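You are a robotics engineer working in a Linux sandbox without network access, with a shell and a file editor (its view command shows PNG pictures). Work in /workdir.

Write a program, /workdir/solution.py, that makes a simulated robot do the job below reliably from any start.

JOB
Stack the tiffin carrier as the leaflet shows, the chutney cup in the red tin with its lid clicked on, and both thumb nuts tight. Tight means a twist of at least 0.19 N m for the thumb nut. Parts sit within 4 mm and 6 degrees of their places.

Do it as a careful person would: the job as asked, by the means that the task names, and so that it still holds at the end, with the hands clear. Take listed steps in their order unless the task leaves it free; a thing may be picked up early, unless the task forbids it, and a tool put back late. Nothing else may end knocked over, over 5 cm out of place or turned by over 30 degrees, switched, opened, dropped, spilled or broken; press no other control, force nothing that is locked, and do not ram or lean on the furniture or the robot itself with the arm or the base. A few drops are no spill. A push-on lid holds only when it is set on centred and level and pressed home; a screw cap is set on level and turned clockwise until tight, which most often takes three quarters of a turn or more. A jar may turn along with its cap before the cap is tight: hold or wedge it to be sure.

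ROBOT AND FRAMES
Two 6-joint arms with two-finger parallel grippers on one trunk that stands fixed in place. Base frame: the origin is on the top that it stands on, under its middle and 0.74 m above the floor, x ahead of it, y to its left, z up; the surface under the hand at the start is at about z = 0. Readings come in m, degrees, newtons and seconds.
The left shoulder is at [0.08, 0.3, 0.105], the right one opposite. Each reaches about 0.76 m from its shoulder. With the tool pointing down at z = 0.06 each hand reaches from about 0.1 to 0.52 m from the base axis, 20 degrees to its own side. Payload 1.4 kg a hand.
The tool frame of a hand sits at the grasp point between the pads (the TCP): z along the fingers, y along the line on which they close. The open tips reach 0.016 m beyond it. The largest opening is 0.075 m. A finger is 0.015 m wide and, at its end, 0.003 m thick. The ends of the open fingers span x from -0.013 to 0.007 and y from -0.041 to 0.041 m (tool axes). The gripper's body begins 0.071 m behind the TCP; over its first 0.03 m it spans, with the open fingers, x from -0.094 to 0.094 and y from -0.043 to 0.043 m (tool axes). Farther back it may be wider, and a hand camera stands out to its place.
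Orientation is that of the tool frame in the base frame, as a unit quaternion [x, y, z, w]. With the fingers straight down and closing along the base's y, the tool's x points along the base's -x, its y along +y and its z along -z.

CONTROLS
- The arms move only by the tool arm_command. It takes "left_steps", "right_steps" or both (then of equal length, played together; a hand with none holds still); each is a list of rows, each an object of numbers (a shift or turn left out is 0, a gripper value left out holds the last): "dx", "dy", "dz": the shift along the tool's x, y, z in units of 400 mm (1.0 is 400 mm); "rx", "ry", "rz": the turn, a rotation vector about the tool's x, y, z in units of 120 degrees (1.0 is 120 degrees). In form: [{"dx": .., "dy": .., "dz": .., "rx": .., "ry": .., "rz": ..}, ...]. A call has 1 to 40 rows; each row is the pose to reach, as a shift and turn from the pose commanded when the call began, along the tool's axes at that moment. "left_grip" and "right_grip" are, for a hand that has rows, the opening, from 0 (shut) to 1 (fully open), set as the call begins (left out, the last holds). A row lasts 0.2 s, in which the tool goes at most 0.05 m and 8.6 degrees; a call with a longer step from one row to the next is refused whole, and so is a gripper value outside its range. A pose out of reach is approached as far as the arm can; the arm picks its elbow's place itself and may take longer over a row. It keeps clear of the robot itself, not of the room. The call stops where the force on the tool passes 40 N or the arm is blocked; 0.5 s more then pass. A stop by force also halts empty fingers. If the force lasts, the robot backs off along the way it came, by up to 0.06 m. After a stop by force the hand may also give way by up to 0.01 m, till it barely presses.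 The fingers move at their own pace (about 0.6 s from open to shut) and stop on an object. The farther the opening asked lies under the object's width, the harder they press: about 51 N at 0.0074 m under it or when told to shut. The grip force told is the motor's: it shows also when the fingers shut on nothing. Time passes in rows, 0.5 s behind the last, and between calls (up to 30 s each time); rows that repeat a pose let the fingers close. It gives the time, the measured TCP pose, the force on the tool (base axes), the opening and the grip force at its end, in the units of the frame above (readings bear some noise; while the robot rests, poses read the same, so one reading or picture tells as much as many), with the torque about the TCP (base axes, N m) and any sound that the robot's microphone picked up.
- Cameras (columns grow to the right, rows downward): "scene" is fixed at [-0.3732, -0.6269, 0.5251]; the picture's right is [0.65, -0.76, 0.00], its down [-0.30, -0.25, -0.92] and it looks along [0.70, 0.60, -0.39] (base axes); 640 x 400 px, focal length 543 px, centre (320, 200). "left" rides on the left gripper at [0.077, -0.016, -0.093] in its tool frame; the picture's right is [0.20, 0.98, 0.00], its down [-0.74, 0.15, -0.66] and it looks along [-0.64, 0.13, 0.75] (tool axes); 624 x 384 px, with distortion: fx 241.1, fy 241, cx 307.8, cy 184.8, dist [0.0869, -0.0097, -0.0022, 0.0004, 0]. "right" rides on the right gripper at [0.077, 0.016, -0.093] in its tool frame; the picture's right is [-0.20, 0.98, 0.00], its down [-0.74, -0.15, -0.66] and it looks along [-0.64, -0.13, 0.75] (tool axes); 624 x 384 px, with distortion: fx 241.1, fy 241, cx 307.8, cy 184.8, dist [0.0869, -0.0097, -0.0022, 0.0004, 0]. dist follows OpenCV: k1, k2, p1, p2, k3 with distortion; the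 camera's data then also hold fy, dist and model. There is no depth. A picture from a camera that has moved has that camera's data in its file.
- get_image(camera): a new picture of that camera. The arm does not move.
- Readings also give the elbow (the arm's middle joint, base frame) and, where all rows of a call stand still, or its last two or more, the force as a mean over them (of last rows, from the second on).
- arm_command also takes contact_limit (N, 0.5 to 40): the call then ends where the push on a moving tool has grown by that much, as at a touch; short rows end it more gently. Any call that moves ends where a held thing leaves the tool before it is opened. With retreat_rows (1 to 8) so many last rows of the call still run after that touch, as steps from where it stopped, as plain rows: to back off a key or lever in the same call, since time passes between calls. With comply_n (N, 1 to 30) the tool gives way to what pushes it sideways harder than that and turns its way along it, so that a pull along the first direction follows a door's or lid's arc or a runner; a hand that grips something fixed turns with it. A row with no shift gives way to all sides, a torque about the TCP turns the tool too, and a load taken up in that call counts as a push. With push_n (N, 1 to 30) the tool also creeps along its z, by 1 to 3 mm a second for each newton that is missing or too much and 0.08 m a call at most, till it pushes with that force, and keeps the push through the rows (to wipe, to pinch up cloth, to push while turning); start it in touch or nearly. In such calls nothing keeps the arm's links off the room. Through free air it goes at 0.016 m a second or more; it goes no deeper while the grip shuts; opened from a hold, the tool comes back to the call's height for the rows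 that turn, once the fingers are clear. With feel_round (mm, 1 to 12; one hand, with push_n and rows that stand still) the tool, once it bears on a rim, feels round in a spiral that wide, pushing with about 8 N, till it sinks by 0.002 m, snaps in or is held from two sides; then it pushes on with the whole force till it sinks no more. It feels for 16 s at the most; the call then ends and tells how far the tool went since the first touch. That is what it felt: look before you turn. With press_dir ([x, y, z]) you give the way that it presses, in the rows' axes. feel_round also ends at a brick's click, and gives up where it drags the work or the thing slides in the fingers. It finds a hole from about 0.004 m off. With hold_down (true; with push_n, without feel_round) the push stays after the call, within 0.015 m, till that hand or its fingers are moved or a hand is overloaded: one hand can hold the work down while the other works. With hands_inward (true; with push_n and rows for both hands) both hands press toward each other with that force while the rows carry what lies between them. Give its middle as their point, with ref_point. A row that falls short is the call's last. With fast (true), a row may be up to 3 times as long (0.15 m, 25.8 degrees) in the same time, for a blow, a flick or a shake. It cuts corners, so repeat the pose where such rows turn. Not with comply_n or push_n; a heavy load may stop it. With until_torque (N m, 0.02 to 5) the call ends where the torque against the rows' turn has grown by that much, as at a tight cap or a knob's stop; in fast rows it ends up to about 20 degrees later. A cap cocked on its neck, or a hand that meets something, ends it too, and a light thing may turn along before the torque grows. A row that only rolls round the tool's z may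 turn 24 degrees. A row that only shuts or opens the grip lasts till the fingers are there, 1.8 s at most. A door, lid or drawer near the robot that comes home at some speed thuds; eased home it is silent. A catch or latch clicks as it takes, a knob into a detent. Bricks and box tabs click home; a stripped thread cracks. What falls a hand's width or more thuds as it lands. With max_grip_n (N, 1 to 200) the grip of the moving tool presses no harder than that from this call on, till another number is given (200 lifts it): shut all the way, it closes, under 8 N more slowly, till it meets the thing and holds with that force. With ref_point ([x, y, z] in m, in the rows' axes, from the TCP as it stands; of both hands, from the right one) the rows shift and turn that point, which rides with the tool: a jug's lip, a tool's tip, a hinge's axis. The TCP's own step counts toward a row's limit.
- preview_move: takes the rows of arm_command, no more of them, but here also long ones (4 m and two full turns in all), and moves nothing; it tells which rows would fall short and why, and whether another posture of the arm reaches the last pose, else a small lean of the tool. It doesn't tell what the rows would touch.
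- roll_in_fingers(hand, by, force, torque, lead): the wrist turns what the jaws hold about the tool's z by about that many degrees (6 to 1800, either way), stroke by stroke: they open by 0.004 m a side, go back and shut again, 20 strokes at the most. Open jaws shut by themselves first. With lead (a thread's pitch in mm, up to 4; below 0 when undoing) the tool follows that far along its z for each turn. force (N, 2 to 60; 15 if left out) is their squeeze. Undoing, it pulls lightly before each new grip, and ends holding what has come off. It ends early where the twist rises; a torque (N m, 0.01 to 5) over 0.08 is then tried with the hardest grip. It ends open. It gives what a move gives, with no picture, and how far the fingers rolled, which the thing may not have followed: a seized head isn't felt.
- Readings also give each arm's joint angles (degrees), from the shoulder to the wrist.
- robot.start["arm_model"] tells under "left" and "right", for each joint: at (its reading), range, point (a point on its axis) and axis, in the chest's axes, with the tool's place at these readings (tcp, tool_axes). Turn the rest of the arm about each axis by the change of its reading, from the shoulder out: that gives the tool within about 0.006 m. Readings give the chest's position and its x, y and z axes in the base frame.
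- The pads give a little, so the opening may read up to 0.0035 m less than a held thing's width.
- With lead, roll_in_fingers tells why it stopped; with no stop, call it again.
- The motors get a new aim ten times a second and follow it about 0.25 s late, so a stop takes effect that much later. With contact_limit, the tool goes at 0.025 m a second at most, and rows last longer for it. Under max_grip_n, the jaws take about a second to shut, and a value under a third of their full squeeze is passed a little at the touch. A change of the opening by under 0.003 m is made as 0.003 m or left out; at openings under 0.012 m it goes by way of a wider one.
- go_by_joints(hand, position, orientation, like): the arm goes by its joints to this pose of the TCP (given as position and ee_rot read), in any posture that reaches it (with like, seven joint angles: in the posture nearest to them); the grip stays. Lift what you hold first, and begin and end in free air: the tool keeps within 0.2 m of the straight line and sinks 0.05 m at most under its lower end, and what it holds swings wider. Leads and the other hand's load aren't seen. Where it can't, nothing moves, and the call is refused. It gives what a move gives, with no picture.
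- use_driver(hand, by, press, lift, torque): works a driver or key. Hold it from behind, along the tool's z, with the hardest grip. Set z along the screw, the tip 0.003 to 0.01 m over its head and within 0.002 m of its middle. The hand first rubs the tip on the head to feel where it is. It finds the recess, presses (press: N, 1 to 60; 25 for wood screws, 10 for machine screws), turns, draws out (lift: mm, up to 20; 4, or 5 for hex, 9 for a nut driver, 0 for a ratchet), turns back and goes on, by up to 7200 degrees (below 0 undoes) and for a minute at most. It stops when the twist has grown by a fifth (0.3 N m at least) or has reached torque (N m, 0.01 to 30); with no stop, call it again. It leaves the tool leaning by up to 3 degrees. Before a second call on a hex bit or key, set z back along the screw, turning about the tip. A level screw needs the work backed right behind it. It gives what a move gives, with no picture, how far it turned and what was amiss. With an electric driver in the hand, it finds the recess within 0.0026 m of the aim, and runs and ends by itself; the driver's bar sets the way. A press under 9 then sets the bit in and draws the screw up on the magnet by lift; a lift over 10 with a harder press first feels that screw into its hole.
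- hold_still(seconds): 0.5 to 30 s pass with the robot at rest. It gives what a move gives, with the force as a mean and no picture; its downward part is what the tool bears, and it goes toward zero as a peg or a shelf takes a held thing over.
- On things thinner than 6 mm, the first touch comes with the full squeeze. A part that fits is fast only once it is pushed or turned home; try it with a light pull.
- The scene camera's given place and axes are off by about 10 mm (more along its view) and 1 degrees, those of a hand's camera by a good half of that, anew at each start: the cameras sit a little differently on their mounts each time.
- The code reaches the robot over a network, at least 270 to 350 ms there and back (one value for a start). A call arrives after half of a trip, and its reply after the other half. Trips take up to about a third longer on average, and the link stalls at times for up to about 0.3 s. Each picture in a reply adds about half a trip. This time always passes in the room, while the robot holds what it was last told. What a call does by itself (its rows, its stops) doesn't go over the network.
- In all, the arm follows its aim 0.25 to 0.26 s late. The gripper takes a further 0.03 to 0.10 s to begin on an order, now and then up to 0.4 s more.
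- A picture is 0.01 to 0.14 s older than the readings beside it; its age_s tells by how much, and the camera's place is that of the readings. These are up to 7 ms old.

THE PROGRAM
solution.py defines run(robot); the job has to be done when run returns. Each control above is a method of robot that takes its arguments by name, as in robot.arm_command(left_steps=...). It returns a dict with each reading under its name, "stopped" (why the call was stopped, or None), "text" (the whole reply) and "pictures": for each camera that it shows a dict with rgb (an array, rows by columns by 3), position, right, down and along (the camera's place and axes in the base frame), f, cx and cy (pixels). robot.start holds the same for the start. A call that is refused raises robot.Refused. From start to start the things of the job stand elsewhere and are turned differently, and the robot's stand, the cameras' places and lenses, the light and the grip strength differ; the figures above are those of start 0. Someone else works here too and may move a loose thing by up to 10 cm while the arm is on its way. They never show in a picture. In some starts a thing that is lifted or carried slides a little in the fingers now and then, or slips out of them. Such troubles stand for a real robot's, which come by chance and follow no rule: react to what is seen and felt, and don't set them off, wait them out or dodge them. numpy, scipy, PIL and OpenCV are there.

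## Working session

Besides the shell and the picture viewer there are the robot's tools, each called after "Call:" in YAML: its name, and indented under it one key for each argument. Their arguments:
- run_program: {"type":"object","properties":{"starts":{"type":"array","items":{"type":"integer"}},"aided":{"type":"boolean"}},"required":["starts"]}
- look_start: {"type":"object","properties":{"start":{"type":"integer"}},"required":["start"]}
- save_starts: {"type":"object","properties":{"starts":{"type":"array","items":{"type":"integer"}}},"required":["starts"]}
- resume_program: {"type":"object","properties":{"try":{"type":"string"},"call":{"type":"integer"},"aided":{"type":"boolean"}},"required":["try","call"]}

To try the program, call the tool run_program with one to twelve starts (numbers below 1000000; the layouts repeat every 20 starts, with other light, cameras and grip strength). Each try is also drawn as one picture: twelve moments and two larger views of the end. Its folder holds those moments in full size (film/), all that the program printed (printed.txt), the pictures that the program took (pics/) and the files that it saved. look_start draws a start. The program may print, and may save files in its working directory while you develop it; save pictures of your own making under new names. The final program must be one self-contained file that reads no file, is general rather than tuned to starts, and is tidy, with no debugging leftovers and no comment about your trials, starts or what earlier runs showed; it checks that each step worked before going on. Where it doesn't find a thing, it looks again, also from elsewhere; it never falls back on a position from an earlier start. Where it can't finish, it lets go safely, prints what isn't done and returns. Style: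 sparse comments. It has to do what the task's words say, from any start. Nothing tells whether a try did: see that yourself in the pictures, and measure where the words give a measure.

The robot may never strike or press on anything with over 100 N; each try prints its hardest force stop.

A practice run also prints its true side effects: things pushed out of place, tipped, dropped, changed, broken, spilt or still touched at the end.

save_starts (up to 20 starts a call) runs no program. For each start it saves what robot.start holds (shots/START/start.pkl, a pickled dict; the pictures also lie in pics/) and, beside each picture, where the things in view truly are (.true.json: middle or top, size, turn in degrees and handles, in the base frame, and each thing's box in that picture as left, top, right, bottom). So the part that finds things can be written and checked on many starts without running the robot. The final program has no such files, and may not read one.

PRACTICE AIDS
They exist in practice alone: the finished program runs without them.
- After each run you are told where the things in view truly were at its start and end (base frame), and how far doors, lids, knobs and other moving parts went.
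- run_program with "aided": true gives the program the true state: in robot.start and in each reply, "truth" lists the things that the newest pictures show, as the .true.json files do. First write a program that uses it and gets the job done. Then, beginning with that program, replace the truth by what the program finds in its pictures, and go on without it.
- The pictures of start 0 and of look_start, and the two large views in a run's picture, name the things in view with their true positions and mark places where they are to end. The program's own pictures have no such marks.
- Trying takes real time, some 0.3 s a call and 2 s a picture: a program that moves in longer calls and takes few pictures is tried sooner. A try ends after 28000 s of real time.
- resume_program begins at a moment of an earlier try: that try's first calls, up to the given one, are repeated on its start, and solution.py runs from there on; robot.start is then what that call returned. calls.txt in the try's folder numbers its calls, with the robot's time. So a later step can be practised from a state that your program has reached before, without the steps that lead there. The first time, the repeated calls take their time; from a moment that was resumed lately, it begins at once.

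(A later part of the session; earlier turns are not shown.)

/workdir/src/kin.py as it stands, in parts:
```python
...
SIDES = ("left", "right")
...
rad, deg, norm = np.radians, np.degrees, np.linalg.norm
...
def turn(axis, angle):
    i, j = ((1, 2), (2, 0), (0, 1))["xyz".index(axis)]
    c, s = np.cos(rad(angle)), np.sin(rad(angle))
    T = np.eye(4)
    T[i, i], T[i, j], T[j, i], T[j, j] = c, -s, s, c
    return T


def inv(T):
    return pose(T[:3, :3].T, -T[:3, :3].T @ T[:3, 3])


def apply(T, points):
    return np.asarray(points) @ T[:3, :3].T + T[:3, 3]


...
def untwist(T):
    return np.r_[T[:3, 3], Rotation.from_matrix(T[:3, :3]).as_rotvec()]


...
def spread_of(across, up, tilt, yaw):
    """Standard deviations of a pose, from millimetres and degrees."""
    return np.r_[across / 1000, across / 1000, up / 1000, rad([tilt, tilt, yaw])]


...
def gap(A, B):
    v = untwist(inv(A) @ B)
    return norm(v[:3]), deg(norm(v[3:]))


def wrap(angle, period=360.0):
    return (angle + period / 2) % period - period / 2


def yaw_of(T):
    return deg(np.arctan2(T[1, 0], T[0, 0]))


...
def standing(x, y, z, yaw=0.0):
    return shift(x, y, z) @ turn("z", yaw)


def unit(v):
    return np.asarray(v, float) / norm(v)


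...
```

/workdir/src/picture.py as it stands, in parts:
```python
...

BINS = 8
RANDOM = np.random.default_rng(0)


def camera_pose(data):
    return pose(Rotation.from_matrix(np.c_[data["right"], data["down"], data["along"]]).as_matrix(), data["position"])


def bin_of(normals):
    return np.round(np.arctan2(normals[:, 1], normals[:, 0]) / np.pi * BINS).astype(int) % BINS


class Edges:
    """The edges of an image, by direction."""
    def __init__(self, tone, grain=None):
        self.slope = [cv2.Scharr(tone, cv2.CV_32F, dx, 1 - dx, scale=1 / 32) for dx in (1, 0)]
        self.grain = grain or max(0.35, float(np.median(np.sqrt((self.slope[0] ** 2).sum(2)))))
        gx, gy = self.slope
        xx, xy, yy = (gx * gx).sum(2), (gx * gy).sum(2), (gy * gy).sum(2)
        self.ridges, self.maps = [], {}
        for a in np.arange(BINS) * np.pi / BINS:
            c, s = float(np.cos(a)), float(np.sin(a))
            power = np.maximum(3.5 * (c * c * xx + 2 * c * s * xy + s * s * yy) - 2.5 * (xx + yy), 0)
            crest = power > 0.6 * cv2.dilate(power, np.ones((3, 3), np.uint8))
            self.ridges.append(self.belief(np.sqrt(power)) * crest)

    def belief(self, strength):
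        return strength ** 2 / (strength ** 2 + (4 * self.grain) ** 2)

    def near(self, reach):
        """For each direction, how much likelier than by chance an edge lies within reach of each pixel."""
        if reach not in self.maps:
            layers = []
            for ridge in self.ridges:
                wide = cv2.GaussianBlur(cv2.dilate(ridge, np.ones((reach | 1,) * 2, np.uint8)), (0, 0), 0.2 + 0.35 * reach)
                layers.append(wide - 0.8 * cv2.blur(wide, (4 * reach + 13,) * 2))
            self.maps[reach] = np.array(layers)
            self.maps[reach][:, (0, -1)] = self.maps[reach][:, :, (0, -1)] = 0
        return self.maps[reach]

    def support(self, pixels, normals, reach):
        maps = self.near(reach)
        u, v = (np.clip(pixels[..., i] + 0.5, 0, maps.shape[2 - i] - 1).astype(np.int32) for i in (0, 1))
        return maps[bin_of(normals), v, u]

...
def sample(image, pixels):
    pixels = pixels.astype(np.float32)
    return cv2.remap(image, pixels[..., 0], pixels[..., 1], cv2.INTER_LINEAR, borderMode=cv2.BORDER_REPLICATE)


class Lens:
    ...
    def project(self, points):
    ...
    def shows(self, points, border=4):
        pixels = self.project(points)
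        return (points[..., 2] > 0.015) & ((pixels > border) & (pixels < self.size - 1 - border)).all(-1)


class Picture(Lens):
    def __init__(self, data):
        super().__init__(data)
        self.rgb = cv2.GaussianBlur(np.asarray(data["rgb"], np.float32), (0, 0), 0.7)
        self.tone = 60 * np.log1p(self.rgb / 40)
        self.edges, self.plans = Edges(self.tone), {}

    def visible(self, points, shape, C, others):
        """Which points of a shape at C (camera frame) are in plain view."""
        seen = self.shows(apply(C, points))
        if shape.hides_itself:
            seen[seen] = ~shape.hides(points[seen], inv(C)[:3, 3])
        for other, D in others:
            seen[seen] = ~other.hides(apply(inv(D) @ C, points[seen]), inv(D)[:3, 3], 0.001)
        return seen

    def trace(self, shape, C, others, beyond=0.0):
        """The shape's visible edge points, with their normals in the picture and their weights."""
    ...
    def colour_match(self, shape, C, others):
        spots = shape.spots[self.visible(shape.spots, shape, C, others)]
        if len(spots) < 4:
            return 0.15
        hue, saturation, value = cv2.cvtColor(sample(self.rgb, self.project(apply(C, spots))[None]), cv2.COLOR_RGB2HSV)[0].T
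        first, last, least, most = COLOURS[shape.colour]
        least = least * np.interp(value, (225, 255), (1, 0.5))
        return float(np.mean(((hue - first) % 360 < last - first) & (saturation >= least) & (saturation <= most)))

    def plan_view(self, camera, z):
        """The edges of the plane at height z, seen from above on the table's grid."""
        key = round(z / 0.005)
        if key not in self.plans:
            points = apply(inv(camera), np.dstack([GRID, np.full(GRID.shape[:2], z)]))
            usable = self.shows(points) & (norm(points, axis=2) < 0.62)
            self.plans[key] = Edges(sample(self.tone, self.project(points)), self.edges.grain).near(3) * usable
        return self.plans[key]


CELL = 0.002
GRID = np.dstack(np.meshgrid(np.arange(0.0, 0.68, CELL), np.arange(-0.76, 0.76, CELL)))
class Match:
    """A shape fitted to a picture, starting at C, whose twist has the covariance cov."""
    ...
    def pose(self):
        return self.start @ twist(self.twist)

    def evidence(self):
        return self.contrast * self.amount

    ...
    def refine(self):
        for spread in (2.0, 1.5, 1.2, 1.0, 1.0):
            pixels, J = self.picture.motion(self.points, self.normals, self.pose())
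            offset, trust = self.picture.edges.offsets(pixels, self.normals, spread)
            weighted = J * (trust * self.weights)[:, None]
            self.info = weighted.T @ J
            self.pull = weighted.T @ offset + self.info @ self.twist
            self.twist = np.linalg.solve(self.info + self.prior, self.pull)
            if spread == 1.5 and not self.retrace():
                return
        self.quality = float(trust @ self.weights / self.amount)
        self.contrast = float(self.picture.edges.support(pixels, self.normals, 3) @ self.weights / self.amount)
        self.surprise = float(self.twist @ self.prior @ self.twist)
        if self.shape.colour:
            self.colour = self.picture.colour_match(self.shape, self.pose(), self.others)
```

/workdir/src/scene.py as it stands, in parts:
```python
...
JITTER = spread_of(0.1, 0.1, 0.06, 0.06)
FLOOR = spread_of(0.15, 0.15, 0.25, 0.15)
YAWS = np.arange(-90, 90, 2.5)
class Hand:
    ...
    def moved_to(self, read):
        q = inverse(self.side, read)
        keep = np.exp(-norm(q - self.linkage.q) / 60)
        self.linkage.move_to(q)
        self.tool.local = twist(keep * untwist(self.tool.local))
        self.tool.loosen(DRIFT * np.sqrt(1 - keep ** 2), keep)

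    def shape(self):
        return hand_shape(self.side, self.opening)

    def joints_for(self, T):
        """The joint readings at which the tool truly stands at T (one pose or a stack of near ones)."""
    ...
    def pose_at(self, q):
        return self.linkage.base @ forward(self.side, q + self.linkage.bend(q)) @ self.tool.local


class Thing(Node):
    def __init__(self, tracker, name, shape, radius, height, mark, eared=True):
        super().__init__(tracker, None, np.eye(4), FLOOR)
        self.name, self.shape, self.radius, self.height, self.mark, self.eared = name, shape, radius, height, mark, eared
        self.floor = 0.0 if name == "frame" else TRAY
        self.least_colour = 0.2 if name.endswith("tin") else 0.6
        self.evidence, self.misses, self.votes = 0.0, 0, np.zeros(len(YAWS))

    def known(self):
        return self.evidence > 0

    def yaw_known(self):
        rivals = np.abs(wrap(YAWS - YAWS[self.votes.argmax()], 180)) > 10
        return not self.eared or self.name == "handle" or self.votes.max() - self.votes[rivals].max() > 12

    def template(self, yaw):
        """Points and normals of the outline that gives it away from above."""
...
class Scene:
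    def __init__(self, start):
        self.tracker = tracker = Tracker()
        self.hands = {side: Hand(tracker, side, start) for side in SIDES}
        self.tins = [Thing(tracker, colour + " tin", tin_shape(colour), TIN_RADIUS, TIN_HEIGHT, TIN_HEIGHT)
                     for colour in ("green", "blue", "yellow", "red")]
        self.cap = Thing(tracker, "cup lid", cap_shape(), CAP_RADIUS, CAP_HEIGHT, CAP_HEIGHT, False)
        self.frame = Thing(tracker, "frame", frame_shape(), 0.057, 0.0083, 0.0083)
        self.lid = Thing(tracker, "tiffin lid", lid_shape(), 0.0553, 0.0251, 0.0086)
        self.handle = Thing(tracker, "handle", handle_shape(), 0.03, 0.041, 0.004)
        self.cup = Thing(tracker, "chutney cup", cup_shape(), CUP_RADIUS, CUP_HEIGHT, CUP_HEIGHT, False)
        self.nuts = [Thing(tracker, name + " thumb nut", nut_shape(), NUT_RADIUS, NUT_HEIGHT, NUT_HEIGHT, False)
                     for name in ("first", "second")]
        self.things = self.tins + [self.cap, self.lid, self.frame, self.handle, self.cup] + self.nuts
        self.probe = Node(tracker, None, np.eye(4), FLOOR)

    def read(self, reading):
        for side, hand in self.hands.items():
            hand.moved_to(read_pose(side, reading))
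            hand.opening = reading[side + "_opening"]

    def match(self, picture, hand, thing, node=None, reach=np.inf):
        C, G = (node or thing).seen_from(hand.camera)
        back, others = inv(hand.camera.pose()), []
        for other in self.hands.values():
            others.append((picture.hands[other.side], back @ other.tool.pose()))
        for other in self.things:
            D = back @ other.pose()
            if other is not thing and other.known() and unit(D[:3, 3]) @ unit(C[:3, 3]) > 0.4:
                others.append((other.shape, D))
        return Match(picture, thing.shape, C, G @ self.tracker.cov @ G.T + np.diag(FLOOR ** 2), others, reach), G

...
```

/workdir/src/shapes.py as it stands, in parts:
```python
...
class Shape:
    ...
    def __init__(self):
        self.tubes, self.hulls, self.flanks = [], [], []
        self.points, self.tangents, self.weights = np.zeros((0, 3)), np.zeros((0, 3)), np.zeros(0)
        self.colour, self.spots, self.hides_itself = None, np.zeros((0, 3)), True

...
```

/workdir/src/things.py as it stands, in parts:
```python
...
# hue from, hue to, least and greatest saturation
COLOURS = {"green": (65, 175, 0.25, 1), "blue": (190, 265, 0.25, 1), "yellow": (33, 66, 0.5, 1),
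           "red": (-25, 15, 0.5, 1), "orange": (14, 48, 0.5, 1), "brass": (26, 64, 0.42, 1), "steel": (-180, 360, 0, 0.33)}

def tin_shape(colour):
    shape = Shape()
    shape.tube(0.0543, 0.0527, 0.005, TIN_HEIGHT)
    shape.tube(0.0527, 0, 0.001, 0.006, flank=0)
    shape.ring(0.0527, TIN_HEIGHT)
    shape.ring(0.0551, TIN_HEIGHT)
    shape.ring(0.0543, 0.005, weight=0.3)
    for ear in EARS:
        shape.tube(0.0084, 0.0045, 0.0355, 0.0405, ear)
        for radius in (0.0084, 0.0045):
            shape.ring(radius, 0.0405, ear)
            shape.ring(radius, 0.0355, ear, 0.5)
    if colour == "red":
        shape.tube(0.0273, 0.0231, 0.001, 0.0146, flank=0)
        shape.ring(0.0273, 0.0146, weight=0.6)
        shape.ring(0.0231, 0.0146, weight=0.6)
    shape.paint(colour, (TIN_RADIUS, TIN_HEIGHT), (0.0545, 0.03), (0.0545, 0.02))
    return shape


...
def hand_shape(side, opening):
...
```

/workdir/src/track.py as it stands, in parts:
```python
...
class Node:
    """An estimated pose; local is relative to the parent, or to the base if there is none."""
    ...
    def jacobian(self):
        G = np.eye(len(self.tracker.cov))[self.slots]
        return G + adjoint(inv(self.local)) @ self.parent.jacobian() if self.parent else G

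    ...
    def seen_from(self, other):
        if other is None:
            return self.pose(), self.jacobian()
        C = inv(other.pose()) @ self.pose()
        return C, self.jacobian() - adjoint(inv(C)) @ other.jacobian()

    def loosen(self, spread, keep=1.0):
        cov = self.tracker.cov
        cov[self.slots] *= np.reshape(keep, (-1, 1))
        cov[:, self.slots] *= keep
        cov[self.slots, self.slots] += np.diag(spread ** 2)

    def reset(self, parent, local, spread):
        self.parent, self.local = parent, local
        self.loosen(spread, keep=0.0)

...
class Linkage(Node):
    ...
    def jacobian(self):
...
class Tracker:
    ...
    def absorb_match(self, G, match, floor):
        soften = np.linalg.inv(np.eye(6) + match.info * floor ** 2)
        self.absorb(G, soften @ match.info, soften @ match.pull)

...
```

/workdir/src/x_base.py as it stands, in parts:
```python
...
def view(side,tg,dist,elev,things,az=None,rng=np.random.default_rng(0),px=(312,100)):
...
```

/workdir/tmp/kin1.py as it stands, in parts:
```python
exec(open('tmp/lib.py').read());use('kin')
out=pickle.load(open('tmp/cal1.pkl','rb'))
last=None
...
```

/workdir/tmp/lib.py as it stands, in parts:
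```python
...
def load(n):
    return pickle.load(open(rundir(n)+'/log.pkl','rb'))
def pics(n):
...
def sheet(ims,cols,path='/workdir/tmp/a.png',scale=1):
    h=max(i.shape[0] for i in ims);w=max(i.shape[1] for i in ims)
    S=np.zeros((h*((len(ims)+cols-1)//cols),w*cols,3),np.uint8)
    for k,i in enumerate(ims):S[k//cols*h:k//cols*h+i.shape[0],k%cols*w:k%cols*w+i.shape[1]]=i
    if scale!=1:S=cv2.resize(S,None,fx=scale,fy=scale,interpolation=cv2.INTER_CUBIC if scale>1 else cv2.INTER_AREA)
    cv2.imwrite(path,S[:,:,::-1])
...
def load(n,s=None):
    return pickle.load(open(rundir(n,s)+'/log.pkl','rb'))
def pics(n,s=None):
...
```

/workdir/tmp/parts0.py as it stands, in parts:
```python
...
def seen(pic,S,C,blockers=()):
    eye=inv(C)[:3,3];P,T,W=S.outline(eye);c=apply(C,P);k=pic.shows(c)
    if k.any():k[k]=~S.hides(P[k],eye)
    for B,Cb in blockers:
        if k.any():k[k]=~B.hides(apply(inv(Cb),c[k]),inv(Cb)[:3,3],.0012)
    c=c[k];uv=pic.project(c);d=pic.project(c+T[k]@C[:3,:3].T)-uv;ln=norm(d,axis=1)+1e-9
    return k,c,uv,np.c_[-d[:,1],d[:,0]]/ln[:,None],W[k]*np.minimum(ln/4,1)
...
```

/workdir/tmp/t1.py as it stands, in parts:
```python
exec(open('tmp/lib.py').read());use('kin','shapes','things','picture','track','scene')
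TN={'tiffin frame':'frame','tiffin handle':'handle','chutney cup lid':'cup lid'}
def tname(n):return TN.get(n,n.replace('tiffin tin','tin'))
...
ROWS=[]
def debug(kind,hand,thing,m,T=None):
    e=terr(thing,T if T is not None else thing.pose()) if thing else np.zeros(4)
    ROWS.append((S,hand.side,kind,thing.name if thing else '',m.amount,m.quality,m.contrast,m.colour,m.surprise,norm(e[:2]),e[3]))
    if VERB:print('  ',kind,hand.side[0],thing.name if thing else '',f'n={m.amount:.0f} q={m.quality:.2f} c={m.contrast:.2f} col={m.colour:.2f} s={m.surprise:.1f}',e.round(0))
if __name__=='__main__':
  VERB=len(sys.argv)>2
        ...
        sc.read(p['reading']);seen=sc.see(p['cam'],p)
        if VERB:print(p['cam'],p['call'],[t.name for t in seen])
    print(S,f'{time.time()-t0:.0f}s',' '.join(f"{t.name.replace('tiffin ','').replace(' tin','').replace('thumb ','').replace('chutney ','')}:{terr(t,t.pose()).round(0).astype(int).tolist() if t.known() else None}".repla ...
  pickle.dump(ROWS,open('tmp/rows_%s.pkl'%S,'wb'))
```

```bash
cd /workdir && python - <<'EOF'
exec(open('tmp/lib.py').read())
import os
rows=[]
for s in sorted(int(x) for x in os.listdir('shots')):
    st=pickle.load(open(f'shots/{s}/start.pkl','rb'))
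    for h in('left','right'):
        im=st['pictures'][h]['rgb'];g=im.max(2)
        rows.append((round(float((g>250).mean()),2),round(float(np.median(g))),s,h,round(float(cv2.Laplacian(im[:,:,1].astype(np.float32),-1).std()),1),im))
rows.sort(key=lambda r:-r[1]);print([r[:4] for r in rows[:8]],[r[:4] for r in rows[-4:]])
r2=sorted(rows,key=lambda r:r[4]);print([r[2:5] for r in r2[:3]+r2[-3:]])
sheet([r[5] for r in rows[:3]+rows[-2:]+r2[:2]+r2[-2:]],3,scale=.7)
EOF
```

```text
[(0.73, 255, 0, 'right'), (0.06, 171, 10, 'left'), (0.02, 167, 3, 'left'), (0.04, 165, 106, 'left'), (0.0, 162, 0, 'left'), (0.07, 162, 118, 'left'), (0.05, 162, 140, 'left'), (0.05, 160, 7, 'left')] [(0.0, 102, 114, 'right'), (0.0, 100, 108, 'right'), (0.0, 97, 19, 'right'), (0.0, 94, 200, 'right')]
[(119, 'right', 4.3), (114, 'right', 5.1), (4, 'right', 5.4), (13, 'left', 24.3), (7, 'left', 26.0), (124, 'left', 26.5)]
```

View /workdir/tmp/a.png

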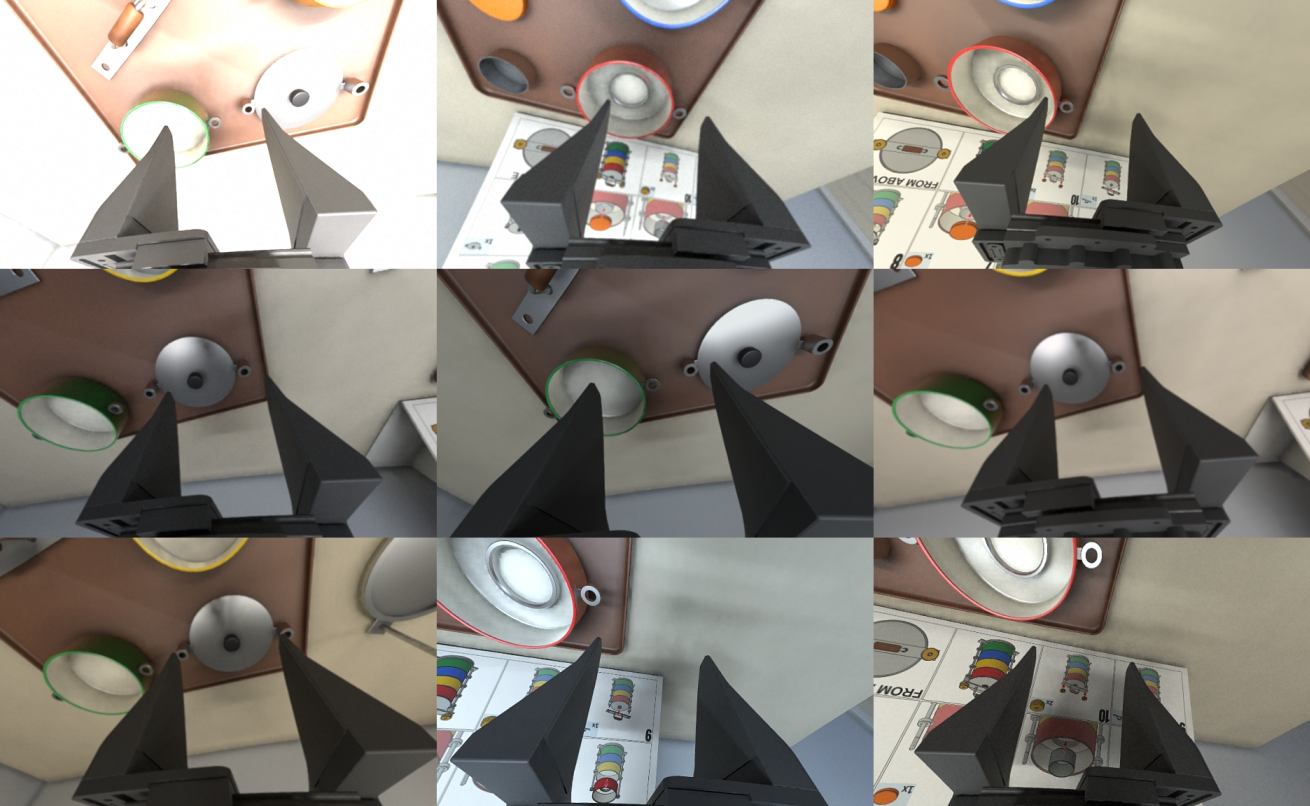

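```bash
cd /workdir && python - <<'EOF'
exec(open('tmp/lib.py').read())
for s in (1,7,4):
    print(s,[(p['call'],t['centre'][:2],t['yaw'],t['tilt']) for p in pics(5,s) for t in p['truth'] if t['name']=='tiffin frame'][::3])
s=open('/workdir/src/scene.py').read()
a=s.index("    def match(self")
s=s[:a]+'''    def place(self, picture):
        """Where the picture's camera and the two hands were, by what is known of the arms now."""
        tools = {side: hand.pose_at(picture.joints[side]) for side, hand in self.hands.items()}
        picture.camera = tools[picture.side] @ self.hands[picture.side].camera.local
        picture.hands = [(picture.shapes[side], inv(picture.camera) @ tools[side]) for side in SIDES]

    def match(self, picture, thing, T, cov, reach=np.inf):
        back, others = inv(picture.camera), list(picture.hands)
        for other in self.things:
            D = back @ other.pose()
            if other is not thing and other.known() and unit(D[:3, 3]) @ unit((back @ T)[:3, 3]) > 0.4:
                others.append((other.shape, D))
        return Match(picture, thing.shape, back @ T, cov + np.diag(FLOOR ** 2), others, reach)

    def fit_fingers(self, picture, hand):
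        """The fingers in the picture tell how the camera sits on the hand."""
        state = "open" if hand.opening > 0.07 else "shut" if hand.opening < 0.001 else None
        if state and hand.finger_fits.count(state) < 2 and not any(t.parent is hand.tool for t in self.things):
            hand.finger_fits.append(state)
            C, G = hand.tool.seen_from(hand.camera)
            match = Match(picture, picture.shapes[hand.side], C, G @ self.tracker.cov @ G.T + np.diag(FLOOR ** 2), [])
            debug("fingers", picture, None, match)
            if match.quality > 0.6:
                self.tracker.absorb_match(G, match, spread_of(0.2, 0.3, 0.15, 0.15))

    def see(self, side, data):
        """Take in a picture of a hand's camera; returns the things that it shows where they were expected."""
        hand, picture = self.hands[side], Picture(data)
        hand.moved_to(camera_pose(data) @ inv(hand.mount))
        hand.tool.loosen(JITTER)
        picture.side, picture.joints = side, {s: other.linkage.q for s, other in self.hands.items()}
        picture.shapes = {s: hand_shape(s, other.opening) for s, other in self.hands.items()}
        self.album = self.album[-11:] + [picture]
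        self.fit_fingers(picture, hand)
        return [thing for thing in self.things if thing.known() and self.track(thing)]

    def track(self, thing):
        picture = self.album[-1]
        self.place(picture)
        C, G = thing.seen_from(self.hands[picture.side].camera)
        if norm(C[:3, 3]) > 0.55:
            return False
        match = self.match(picture, thing, thing.pose(), G @ self.tracker.cov @ G.T)
        debug("track", picture, thing, match)
        if match.amount < 8 or match.quality < 0.45 or match.surprise > 30:
            thing.misses += match.amount > 15 and match.quality < 0.4
            return False
        self.tracker.absorb_match(G, match, FLOOR)
        thing.misses = 0
        if not thing.yaw_known():
            self.place(picture)
            thing.votes = thing.votes + self.yaw_support(picture, thing, thing.pose())
            change = wrap(YAWS[thing.votes.argmax()] - yaw_of(thing.pose()), 180)
            if abs(change) > 3:
                thing.local = thing.local @ turn("z", change)
                thing.loosen(spread_of(0.3, 0, 0, 3), np.r_[np.ones(5), 0])
        return True

    def yaw_support(self, picture, thing, T):
        """How well the picture shows the ears of a thing that lies at T, for each of YAWS."""
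        support = []
        for yaw in YAWS:
            C = inv(picture.camera) @ T @ turn("z", yaw - yaw_of(T))
            points, normals, weights = picture.trace(thing.shape, C, picture.hands, beyond=0.058)
            pixels = picture.project(apply(C, points))
            support.append(sum(picture.edges.support(pixels, normals, reach) for reach in (1, 3)) @ weights)
        return np.array(support)

    def candidates(self, picture, thing):
        plan = picture.plan_view(thing.floor + thing.mark)
        pad, yaws = 45, range(0, 180, 5) if thing is self.handle else [0]
        padded, (rows, columns) = np.pad(plan, ((0, 0), (pad, pad), (pad, pad))), plan.shape[1:]
        best, which = np.zeros((2, rows, columns), np.int16)
        for yaw in yaws:
            points, normals = thing.template(yaw)
            score = np.zeros_like(best)
            for k, (u, v) in zip(bin_of(normals), np.round(points / CELL).astype(int) + pad):
                score += padded[k, v:v + rows, u:u + columns]
            best, which = np.maximum(best, score), np.where(score > best, yaw, which)
        peaks = np.argwhere((best == ndimage.maximum_filter(best, 9)) & (best > 12 * len(points)))
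        found = []
        for v, u in peaks[np.argsort(-best[tuple(peaks.T)])][:40]:
            T = standing(*GRID[v, u], thing.floor, which[v, u])
            taken = [(other.pose(), 0.8 * (other.radius + thing.radius)) for other in self.things
                     if other.known() and other is not thing and other.parent is None] + thing.ruled_out
            if (all(norm((place - T)[:2, 3]) > room for place, room in taken)
                    and picture.colour_match(thing.shape, inv(picture.camera) @ T, []) > 0.3):
                found.append(T)
        return found[:4]

    def find(self, thing, pictures, least=0.0):
        """Search the pictures for a thing that lies loose; all that show a place have a say on it."""
        camera, found = self.hands[pictures[-1].side].camera.jacobian(), []
        tilt = 0.5 + deg(np.sqrt(np.trace((camera @ self.tracker.cov @ camera.T)[3:, 3:]) / 3))
        cov = np.diag(spread_of(4 * tilt, 3 * tilt, tilt, 4 if thing.eared else 0.5) ** 2)
        for picture in pictures:
            self.place(picture)
        for picture in pictures:
            for T in self.candidates(picture, thing):
                if any(gap(T, other)[0] < 0.008 for _, other in found):
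                    continue
                match = self.match(picture, thing, T, cov, 4)
                if thing.eared and thing is not self.handle and match.quality > 0.25:
                    yaw = YAWS[self.yaw_support(picture, thing, picture.camera @ match.pose()).argmax()]
                    T = standing(*T[:3, 3], yaw)
                    match = self.match(picture, thing, T, cov, 4)
                if match.amount > 10 and match.quality > 0.5 and match.colour > 0.5:
                    views = [match] + [self.match(p, thing, T, cov) for p in pictures if p is not picture]
                    found.append((sum(view.evidence() for view in views), T))
                    debug("find", picture, thing, match, T, found[-1][0])
        evidence, T = max(found, key=lambda f: f[0], default=(0, None))
        if evidence > least:
            thing.reset(None, T, spread_of(5 * tilt, 0.3 if thing is self.frame else 1, 0.4, 4 if thing.eared else 0.5))
            thing.found, thing.misses, thing.votes = True, 0, np.zeros(len(YAWS))
        return evidence > least
'''
s=s.replace("        self.probe = Node(tracker, None, np.eye(4), FLOOR)\n","        self.album = []\n")
s=s.replace("""    def shape(self):
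        return hand_shape(self.side, self.opening)

""","")
s=s.replace("""        self.least_colour = 0.2 if name.endswith("tin") else 0.6
""","").replace("self.evidence, self.misses, self.votes = 0.0, 0, np.zeros(len(YAWS))","self.found, self.misses, self.votes, self.ruled_out = False, 0, np.zeros(len(YAWS)), []").replace("return self.evidence > 0","return self.found")
open('/workdir/src/scene.py','w').write(s)

s=open('/workdir/src/picture.py').read()
s=s.replace("self.ridges.append(self.belief(np.sqrt(power)) * crest)","self.ridges.append((100 * self.belief(np.sqrt(power)) * crest).astype(np.uint8))")
s=s.replace("wide = cv2.GaussianBlur(cv2.dilate(ridge, np.ones((reach | 1,) * 2, np.uint8)), (0, 0), 0.2 + 0.35 * reach)","wide = cv2.dilate(ridge, np.ones((reach | 1,) * 2, np.uint8)).astype(np.float32)\n                wide = cv2.GaussianBlur(wide, (0, 0), 0.2 + 0.35 * reach)")
s=s.replace("self.maps[reach] = np.array(layers)","self.maps[reach] = np.array(layers).astype(np.int8)").replace("how much likelier than by chance an edge lies within reach of each pixel.","how much likelier (%) than by chance an edge lies within reach of each pixel.")
s=s.replace("return maps[bin_of(normals), v, u]","return maps[bin_of(normals), v, u] / np.float32(100)")
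s=s.replace("def plan_view(self, camera, z):","def plan_view(self, z):").replace("apply(inv(camera), np.dstack","apply(inv(self.camera), np.dstack")
a=s.index("        key = round(z / 0.005)");b=s.index("CELL = ")
s=s[:a]+'''        points = apply(inv(self.camera), np.dstack([GRID, np.full(GRID.shape[:2], z)])).astype(np.float32)
        usable = self.shows(points) & (norm(points, axis=2) < 0.62)
        return Edges(sample(self.tone, self.project(points)), self.edges.grain).near(3) * usable


'''+s[b:]
s=s.replace("""        self.edges, self.plans = Edges(self.tone), {}
""","""        self.edges = Edges(self.tone)
        self.blinded = cv2.erode((self.rgb.min(2) > 245).astype(np.uint8), np.ones((7, 7), np.uint8))
""")
s=s.replace("""        seen = self.shows(apply(C, points))
""","""        seen = self.shows(apply(C, points))
        u, v = self.project(apply(C, points[seen])).astype(int).T
        seen[seen] = self.blinded[v, u] == 0
""")
a=s.index("        hue, saturation, value =");b=s.index("    def plan_view")
s=s[:a]+'''        colours = sample(self.rgb, self.project(apply(C, spots))[None])
        if shape.tinted:
            colours = np.average(colours, 1, np.ptp(colours[0], axis=1) ** 2 + 1)[None].astype(np.float32)
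        hue, saturation, value = cv2.cvtColor(colours, cv2.COLOR_RGB2HSV)[0].T
        first, last, least, most = COLOURS[shape.colour]
        least = least * np.interp(value, (225, 255), (1, 0.5))
        return float(np.mean(((hue - first) % 360 < last - first) & (saturation >= least) & (saturation <= most)))

'''+s[b:]
s=s.replace("return self.contrast * self.amount","return (self.contrast - 0.36) * np.sqrt(self.amount) * (self.amount > 8)").replace("            return 0.15\n","            return 0.0\n")
open('/workdir/src/picture.py','w').write(s)
s=open('/workdir/src/shapes.py').read()
s=s.replace("self.colour, self.spots, self.hides_itself = None, np.zeros((0, 3)), True","self.colour, self.spots, self.tinted, self.hides_itself = None, np.zeros((0, 3)), False, True")
open('/workdir/src/shapes.py','w').write(s)
s=open('/workdir/src/things.py').read()
s=s.replace("""(0.0545, 0.03), (0.0545, 0.02))
""","""(0.0545, 0.038), (0.0545, 0.028))
    shape.tinted = True
""")
s=s.replace('''{"green": (65, 175, 0.25, 1), "blue": (190, 265, 0.25, 1), "yellow": (33, 66, 0.5, 1),
           "red": (-25, 15, 0.5, 1),''','''{"green": (68, 175, 0.15, 1), "blue": (190, 275, 0.15, 1), "yellow": (28, 68, 0.4, 1),
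           "red": (-30, 20, 0.35, 1),''')
open('/workdir/src/things.py','w').write(s)
s=open('/workdir/tmp/t1.py').read()
s=s.replace("def debug(kind,hand,thing,m,T=None):","def debug(kind,hand,thing,m,T=None,ev=0):").replace("e[3]))","e[3],ev))").replace("s={m.surprise:.1f}'","s={m.surprise:.1f} ev={ev:.1f}'")
s=s.replace("""        if VERB:print(p['cam'],p['call'],[t.name for t in seen])
""","""        for t in sc.tins+[sc.lid,sc.frame]:
            if not t.known() and sc.find(t,sc.album[-1:],.7):sc.track(t)
    for t in sc.things:
        if not t.known():sc.find(t,sc.album)
""")
open('/workdir/tmp/t1.py','w').write(s)
EOF
export OMP_NUM_THREADS=1; python tmp/t1.py [0,1,3,4,5,7] > tmp/o1.txt & python tmp/t1.py [9,12,15,16,17,19] > tmp/o2.txt; wait; cat tmp/o1.txt tmp/o2.txt
```

```text
1 [(0, [0.428, -0.07], 178.0, 0), (3, [0.428, -0.07], 178.0, 0), (7, [0.428, -0.07], 178.0, 0), (13, [0.428, -0.07], 178.0, 0), (19, [0.428, -0.07], 178.0, 0)]
7 [(0, [0.325, -0.129], 149.0, 0), (3, [0.325, -0.129], 149.0, 0), (7, [0.325, -0.129], 149.0, 0), (13, [0.325, -0.129], 149.0, 0), (19, [0.325, -0.129], 149.0, 0)]
4 [(0, [0.266, -0.07], 79.0, 0), (3, [0.266, -0.07], 79.0, 0), (7, [0.266, -0.07], 79.0, 0), (13, [0.266, -0.07], 79.0, 0), (19, [0.266, -0.07], 79.0, 0)]
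0 20s green:[2,-2,1,0] blue:[1,1,1,-1] yellow:[3,-3,1,1] red:[1,1,0,0] cuplid:[3,3,0,0] lid:[2,-2,-1,0] frame:[0,6,0,-5] handle:[-2,-1,0,1] cup:[-1,-5,0,0] firstnut:[0,0,0,0] secondnut:None
1 16s green:[8,-1,-2,1] blue:[-3,-2,1,1] yellow:[4,-4,2,1] red:[-3,0,-1,5] cuplid:[1,1,0,0] lid:[3,-1,0,1] frame:[1,-2,0,1] handle:[6,-2,0,0] cup:[-1,3,0,0] firstnut:[2,1,0,0] secondnut:[-1,-1,0,0]
3 17s green:[1,-2,-2,0] blue:[-2,-1,0,0] yellow:[1,-2,0,0] red:[-1,0,0,0] cuplid:[1,-1,0,0] lid:[0,-2,0,0] frame:[1,-2,0,0] handle:[1,0,0,0] cup:[1,1,0,0] firstnut:[2,0,0,0] secondnut:[1,1,0,0]
4 20s green:[-1,-1,0,0] blue:[0,-1,0,0] yellow:[1,-2,0,-1] red:[0,-1,0,0] cuplid:[2,-4,0,0] lid:[-1,-2,-1,0] frame:[0,-3,0,0] handle:[0,0,0,2] cup:[-1,-5,0,0] firstnut:[-1,-3,0,0] secondnut:[0,-6,0,0]
5 17s green:[-3,-3,0,-2] blue:[1,-4,2,3] yellow:[3,2,1,-3] red:[1,2,-1,1] cuplid:[7,0,0,0] lid:[3,-3,1,-2] frame:[10,-2,0,4] handle:[-5,1,0,0] cup:[7,4,0,0] firstnut:[6,-1,0,0] secondnut:None
7 16s green:[-5,1,0,-1] blue:[15,8,-1,-25] yellow:[-1,3,1,-1] red:[3,-3,0,1] cuplid:[7,-5,0,0] lid:[0,0,2,-1] frame:[2,-1,0,2] handle:[-6,4,0,-2] cup:[8,0,0,0] firstnut:[5,-2,0,0] secondnut:[5,2,0,0]
9 18s green:[1,-3,-1,0] blue:[-1,-1,0,0] yellow:[1,-2,1,0] red:[-1,1,-1,1] cuplid:[2,3,0,0] lid:[0,-2,-1,0] frame:[1,0,0,0] handle:[1,0,0,-1] cup:[3,1,0,0] firstnut:[0,-1,0,0] secondnut:None
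12 18s green:[4,-2,-1,-2] blue:[-2,-2,1,0] yellow:[3,-5,1,1] red:[-2,-2,-1,0] cuplid:[-3,-3,0,0] lid:[2,-3,-1,1] frame:[-1,-5,0,1] handle:[6,-8,4,1] cup:[-2,-4,0,0] firstnut:[-2,-1,0,0] secondnut:[-2,-1,0,0]
15 17s green:[0,-1,0,0] blue:[1,0,1,0] yellow:[1,-1,0,0] red:[1,0,-1,0] cuplid:[2,-1,0,0] lid:[0,-1,1,0] frame:[0,-1,0,0] handle:[2,-1,0,4] cup:[2,2,0,0] firstnut:[0,-1,0,0] secondnut:[0,1,0,0]
16 17s green:[-2,1,-1,0] blue:[1,0,2,0] yellow:[0,1,-1,0] red:[0,1,-1,0] cuplid:[1,1,0,0] lid:[-1,0,-1,0] frame:[0,0,0,0] handle:None cup:[0,2,0,0] firstnut:[2,1,0,0] secondnut:[0,0,0,0]
17 17s green:[-3,1,-1,-1] blue:[3,2,1,0] yellow:[-1,2,0,-1] red:[3,2,-1,0] cuplid:[3,3,0,0] lid:[-1,0,-1,-1] frame:[1,2,0,0] handle:[-1,3,0,4] cup:[3,1,0,0] firstnut:[4,2,0,0] secondnut:[1,2,0,0]
19 16s green:[2,-2,-2,0] blue:[-2,-3,1,0] yellow:[2,-5,2,1] red:[-2,-3,-1,0] cuplid:[-1,-3,0,0] lid:[1,-2,0,0] frame:[-1,-4,0,1] handle:[0,-3,0,-2] cup:[-1,-3,0,0] firstnut:[0,-3,0,0] secondnut:[-3,-5,0,0]
```

```bash
cd /workdir && python - <<'EOF'
import pickle
out=pickle.load(open('tmp/cal1.pkl','rb'))
pickle.dump({(o['run'],o['s'],o['h'],o['call']):(o['T'],o['score']) for o in out},open('tmp/truecam.pkl','wb'))
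s=open('/workdir/tmp/t1.py').read()
s=s.replace("""    for t in sc.things:
        if not""","""        k=(5,S,p['cam'],p['call'])
        if k in TC:
            c=sc.hands[p['cam']].camera;G=c.jacobian();u=np.r_[[1000]*3,[57.3]*3];e=untwist(inv(TC[k][0])@c.pose())*u;sd=np.sqrt(np.diag(G@sc.tracker.cov@G.T))*u
            if VERB:print(p['cam'],p['call'],round(TC[k][1],2),e.round(1),sd.round(1))
    for t in sc.things:
        if not""").replace("ROWS=[]","ROWS=[];TC=pickle.load(open('tmp/truecam.pkl','rb'))").replace("if VERB:print('  ',","if VERB and m.amount>8:print('  ',")
open('/workdir/tmp/t1.py','w').write(s)
EOF
rm tmp/cal0.pkl; export OMP_NUM_THREADS=1; python tmp/t1.py [7] v | head -64 | cut -c1-110
```

```text
   fingers r  n=116 q=0.93 c=0.65 col=0.00 s=2.7 ev=0.0 [0. 0. 0. 0.]
   find r green tin n=144 q=0.65 c=0.55 col=1.00 s=0.3 ev=2.3 [-6. -2.  0. -2.]
   track r green tin n=142 q=0.66 c=0.56 col=1.00 s=1.2 ev=0.0 [-6. -2.  0. -2.]
   find r tiffin lid n=174 q=0.75 c=0.55 col=1.00 s=0.7 ev=2.5 [-1. -3.  1. -2.]
   track r tiffin lid n=174 q=0.75 c=0.55 col=1.00 s=2.9 ev=0.0 [-1. -3.  1. -2.]
right 0 0.54 [-1.5  0.  -0.8 -0.1 -0.5  1.4] [4.  2.7 2.  0.4 1.2 1.5]
   fingers l  n=116 q=0.89 c=0.57 col=0.00 s=2.4 ev=0.0 [0. 0. 0. 0.]
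   find l red tin n=235 q=0.65 c=0.41 col=1.00 s=0.5 ev=0.8 [ 4. -2.  0.  2.]
   track l red tin n=233 q=0.73 c=0.43 col=1.00 s=1.3 ev=0.0 [ 4. -2.  0.  2.]
left 0 0.54 [-0.4  3.7  1.   0.7  0.3 -1.5] [4.3 2.7 2.2 0.5 1.6 1.9]
   fingers l  n=116 q=0.89 c=0.58 col=0.00 s=1.8 ev=0.0 [0. 0. 0. 0.]
   track l red tin n=183 q=0.58 c=0.44 col=1.00 s=1.3 ev=0.0 [ 6. -1. -0.  2.]
left 3 0.55 [-1.9  4.9  0.1  0.4  0.7 -0.8] [4.8 2.9 3.2 0.5 1.1 0.8]
   fingers r  n=116 q=0.95 c=0.63 col=0.00 s=0.5 ev=0.0 [0. 0. 0. 0.]
   track r tiffin lid n=109 q=0.73 c=0.51 col=1.00 s=1.3 ev=0.0 [-2. -2.  1. -1.]
   find r blue tin n=85 q=0.66 c=0.57 col=1.00 s=1.0 ev=1.9 [ 10.   6.   0. -35.]
   track r blue tin n=87 q=0.65 c=0.57 col=1.00 s=1.0 ev=0.0 [ 10.   6.   0. -35.]
   find r frame n=198 q=0.69 c=0.44 col=1.00 s=1.8 ev=1.1 [ 3. -1.  0.  1.]
   track r frame n=202 q=0.69 c=0.44 col=1.00 s=4.6 ev=0.0 [ 3. -1.  0.  1.]
right 4 0.6 [ 0.   4.4  1.5  0.7 -0.5  0.3] [3.2 1.8 2.3 0.3 0.6 0.3]
   fingers l  n=63 q=0.89 c=0.56 col=0.00 s=2.6 ev=0.0 [0. 0. 0. 0.]
   track l blue tin n=23 q=0.31 c=0.21 col=0.00 s=1.3 ev=0.0 [  8.   2.  -0. -36.]
   track l red tin n=217 q=0.63 c=0.49 col=1.00 s=4.6 ev=0.0 [ 5. -1. -0.  1.]
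   track l frame n=191 q=0.55 c=0.36 col=1.00 s=4.1 ev=0.0 [ 3.  2.  0. -3.]
left 6 0.6 [-0.7  6.4  1.1  0.5  0.2 -0.6] [2.8 2.1 2.2 0.3 0.4 0.2]
   fingers r  n=62 q=0.92 c=0.67 col=0.00 s=3.8 ev=0.0 [0. 0. 0. 0.]
   track r green tin n=202 q=0.63 c=0.58 col=1.00 s=3.9 ev=0.0 [-6.  1.  0. -1.]
   track r tiffin lid n=119 q=0.73 c=0.51 col=1.00 s=6.1 ev=0.0 [-3. -2.  0. -1.]
   track r frame n=95 q=0.80 c=0.45 col=0.00 s=1.2 ev=0.0 [ 4.  2.  0. -3.]
right 7 0.58 [ 0.1  3.4  0.4  0.5 -0.5  0.3] [2.4 1.6 2.3 0.2 0.4 0.2]
   track l blue tin n=200 q=0.34 c=0.22 col=1.00 s=1.4 ev=0.0 [  9.   3.  -0. -36.]
   track l red tin n=222 q=0.68 c=0.47 col=1.00 s=9.3 ev=0.0 [ 3. -2. -1.  1.]
left 10 0.64 [ 3.3 -2.3 -2.4 -0.2 -0.3 -0.8] [3.2 2.5 1.4 0.3 0.3 0.4]
   track r tiffin lid n=85 q=0.70 c=0.49 col=1.00 s=5.1 ev=0.0 [-2. -3.  1. -1.]
   track r frame n=110 q=0.72 c=0.50 col=0.00 s=9.8 ev=0.0 [ 4.  2.  0. -3.]
right 11 0.63 [ 6.7 -3.9  0.4 -0.6 -0.3  2. ] [2.5 2.2 1.  0.2 0.2 0.4]
   track l blue tin n=89 q=0.37 c=0.30 col=1.00 s=0.8 ev=0.0 [ 14.   3.  -0. -36.]
   track l red tin n=139 q=0.71 c=0.52 col=1.00 s=0.5 ev=0.0 [ 3. -2. -1.  1.]
   track l frame n=57 q=0.43 c=0.37 col=1.00 s=1.1 ev=0.0 [ 5.  2.  0. -3.]
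left 13 0.69 [-1.4 -4.5 -3.2 -0.3 -0.  -0.9] [2.8 2.4 1.2 0.2 0.3 0.4]
   track r green tin n=57 q=0.73 c=0.49 col=1.00 s=0.9 ev=0.0 [-9.  0. -0. -2.]
   track r tiffin lid n=66 q=0.76 c=0.54 col=1.00 s=0.8 ev=0.0 [-2. -2.  1. -2.]
   track r frame n=201 q=0.76 c=0.49 col=1.00 s=4.3 ev=0.0 [ 5.  2.  0. -3.]
right 14 0.64 [-2.7 -7.1  0.6 -1.4  0.1  1.9] [2.5 2.2 1.  0.2 0.2 0.4]
   track l blue tin n=61 q=0.28 c=0.23 col=1.00 s=4.7 ev=0.0 [ 14.   3.  -0. -36.]
   track l red tin n=164 q=0.69 c=0.47 col=1.00 s=6.9 ev=0.0 [ 3. -2. -1.  1.]
left 18 0.66 [ 1.4  4.3 -2.6  0.7 -0.2 -1. ] [3.2 2.5 1.7 0.2 0.3 0.4]
   track r tiffin lid n=132 q=0.72 c=0.56 col=1.00 s=0.2 ev=0.0 [-2. -2.  1. -2.]
   track r frame n=127 q=0.71 c=0.51 col=1.00 s=4.4 ev=0.0 [ 5.  2.  0. -3.]
   find r yellow tin n=175 q=0.59 c=0.44 col=1.00 s=1.2 ev=1.0 [-1.  5.  0. -0.]
   track r yellow tin n=177 q=0.59 c=0.44 col=1.00 s=0.8 ev=0.0 [-1.  5.  0. -0.]
right 19 0.6 [-10.9  -3.7   2.7   0.3   1.2   2. ] [2.  1.9 0.9 0.2 0.2 0.3]
   track l blue tin n=56 q=0.38 c=0.38 col=1.00 s=0.1 ev=0.0 [ 15.   3.  -0. -36.]
   track l red tin n=184 q=0.71 c=0.48 col=1.00 s=1.1 ev=0.0 [ 2. -1. -1.  1.]
   track l frame n=39 q=0.49 c=0.44 col=1.00 s=2.5 ev=0.0 [ 6.  2.  0. -3.]
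left 21 0.71 [ 9.2 -0.   0.9  0.2 -1.  -1. ] [2.7 2.3 1.3 0.2 0.3 0.3]
   track r green tin n=140 q=0.63 c=0.44 col=1.00 s=9.1 ev=0.0 [-8.  1. -1. -2.]
   track r yellow tin n=199 q=0.64 c=0.43 col=1.00 s=3.2 ev=0.0 [-2.  4.  0. -2.]
   track r tiffin lid n=74 q=0.77 c=0.56 col=1.00 s=0.3 ev=0.0 [-2. -2.  1. -2.]
   track r frame n=92 q=0.74 c=0.54 col=1.00 s=2.2 ev=0.0 [ 6.  2.  0. -3.]
right 22 0.63 [-0.6  5.   1.9  1.2  0.2  1.8] [2.3 1.9 1.  0.2 0.2 0.3]
   find r cup lid n=36 q=0.82 c=0.61 col=1.00 s=0.5 ev=13.7 [13.  3.  0.  0.]
   find l cup lid n=54 q=0.91 c=0.59 col=1.00 s=0.6 ev=14.5 [ 5. -3.  0.  0.]
   find r cup lid n=32 q=0.76 c=0.60 col=1.00 s=2.3 ev=12.1 [11. -9.  0.  0.]
```

```bash
cd /workdir && python - <<'EOF'
s=open('/workdir/src/picture.py').read()
s=s.replace("""            weighted = J * (trust * self.weights)[:, None]
""","""            weighted = J * (trust * self.weights / (1 + trust @ self.weights / WORTH))[:, None]
""").replace("BINS = 8\n","BINS = 8\nWORTH = 20\n")
open('/workdir/src/picture.py','w').write(s)
s=open('/workdir/tmp/t1.py').read()
s=s.replace("if not t.known() and sc.find","if (not t.known() or t.misses) and sc.find").replace("            if VERB:print(p['cam'],p['call'],round","            if TC[k][1]>.55 and p['call']>8:EE.append(np.r_[e,e/sd])\n            if VERB:print(p['cam'],p['call'],round")
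s=s.replace("ROWS=[];","ROWS=[];EE=[];").replace("  pickle.dump(ROWS","  print(np.sqrt(np.mean(np.square(EE),0)).round(2))\n  pickle.dump(ROWS")
s=s.replace("if __name__=='__main__':","import os;exec(os.environ.get('X',''))\nif __name__=='__main__':")
open('/workdir/tmp/t1.py','w').write(s)
EOF
export OMP_NUM_THREADS=1; python tmp/t1.py [0,1,3,4,5,7] > tmp/o1.txt & python tmp/t1.py [9,12,15,16,17,19] > tmp/o2.txt; wait; cat tmp/o1.txt tmp/o2.txt
```

```text
0 22s green:[1,-1,0,0] blue:[1,2,1,0] yellow:[2,0,0,0] red:[0,2,-1,1] cuplid:[1,3,0,0] lid:[1,0,0,0] frame:[1,2,0,0] handle:[2,-3,0,1] cup:[-3,-5,0,0] firstnut:[-2,-6,0,0] secondnut:[1,-7,0,0]
1 15s green:[9,-1,-1,3] blue:[1,-3,1,-1] yellow:[2,-8,0,3] red:[1,-4,0,0] cuplid:[-3,-5,0,0] lid:[1,-1,0,3] frame:[-4,-5,0,-1] handle:[8,-6,0,5] cup:[-9,3,0,0] firstnut:[-10,-3,0,0] secondnut:[-1,-1,0,0]
3 14s green:[0,-2,-1,-1] blue:[2,0,0,0] yellow:[2,-2,0,-1] red:[3,1,0,0] cuplid:[5,1,0,0] lid:[2,-2,1,0] frame:[4,-2,0,0] handle:[-1,0,0,0] cup:[5,1,0,0] firstnut:[6,2,0,0] secondnut:[3,1,0,0]
4 19s green:[0,-2,0,0] blue:[-1,-2,0,1] yellow:[1,-3,0,-1] red:[0,0,0,0] cuplid:[2,-2,0,0] lid:[0,-3,0,0] frame:[1,-3,0,1] handle:[0,-2,0,2] cup:[-1,-5,0,0] firstnut:[1,-9,0,0] secondnut:[0,-6,0,0]
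5 18s green:[1,-2,-1,-1] blue:[1,-1,1,1] yellow:[2,-1,0,-1] red:[1,0,0,0] cuplid:[-3,-2,0,0] lid:[1,-2,0,-1] frame:[2,-1,0,0] handle:[-1,-1,0,0] cup:[5,2,0,0] firstnut:[0,-1,0,0] secondnut:None
7 19s green:[-6,-1,0,-2] blue:[0,-1,0,1] yellow:[-2,2,0,-2] red:[1,1,0,1] cuplid:[3,-1,0,0] lid:[-1,-2,2,-1] frame:[3,-2,0,1] handle:[-8,2,0,-2] cup:None firstnut:[1,-2,0,0] secondnut:[7,2,0,0]
[5.43 5.93 2.34 0.75 0.77 0.89 2.11 3.66 1.94 3.49 2.65 2.69]
9 16s green:[1,-3,0,0] blue:[1,-1,0,0] yellow:[2,-2,0,-1] red:[1,1,0,0] cuplid:[6,1,0,0] lid:[0,-3,0,0] frame:[3,0,0,0] handle:[-1,0,0,-1] cup:[5,1,0,0] firstnut:[2,-1,0,0] secondnut:None
12 16s green:[-5,-5,-1,-2] blue:[5,3,0,0] yellow:[1,0,1,-2] red:[5,3,-1,0] cuplid:[7,1,0,0] lid:[1,-5,0,-2] frame:[8,0,0,-2] handle:None cup:[6,0,0,0] firstnut:[12,-1,0,0] secondnut:[12,1,0,0]
15 14s green:[0,-2,-1,-1] blue:[2,-1,0,0] yellow:[3,-1,0,-1] red:[3,1,0,0] cuplid:[6,-1,0,0] lid:[2,-3,1,-1] frame:[3,-2,0,0] handle:[0,1,0,-1] cup:[4,2,0,0] firstnut:[4,-1,0,0] secondnut:[4,1,0,0]
16 15s green:[0,1,0,0] blue:[4,2,2,0] yellow:[0,1,0,0] red:[3,2,-1,-3] cuplid:[3,3,0,0] lid:[0,1,1,0] frame:[-1,0,0,0] handle:[0,4,0,2] cup:[4,2,0,0] firstnut:[4,3,0,0] secondnut:[-2,2,0,0]
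17 17s green:[-2,1,-1,0] blue:[2,2,1,0] yellow:[0,1,0,0] red:[2,1,-1,0] cuplid:[3,3,0,0] lid:[-1,1,0,0] frame:[0,2,0,0] handle:None cup:[1,1,0,0] firstnut:[2,2,0,0] secondnut:[-1,2,0,0]
19 16s green:[1,0,-1,0] blue:[1,-1,1,-1] yellow:[2,-1,2,0] red:[1,-2,-1,0] cuplid:[3,1,0,0] lid:[1,0,0,0] frame:[0,-5,0,2] handle:[-2,1,0,-2] cup:[3,-3,0,0] firstnut:[2,1,0,0] secondnut:[1,-3,0,0]
[4.97 5.72 2.5  0.81 0.69 0.57 1.95 2.96 1.89 3.41 2.5  1.51]
```

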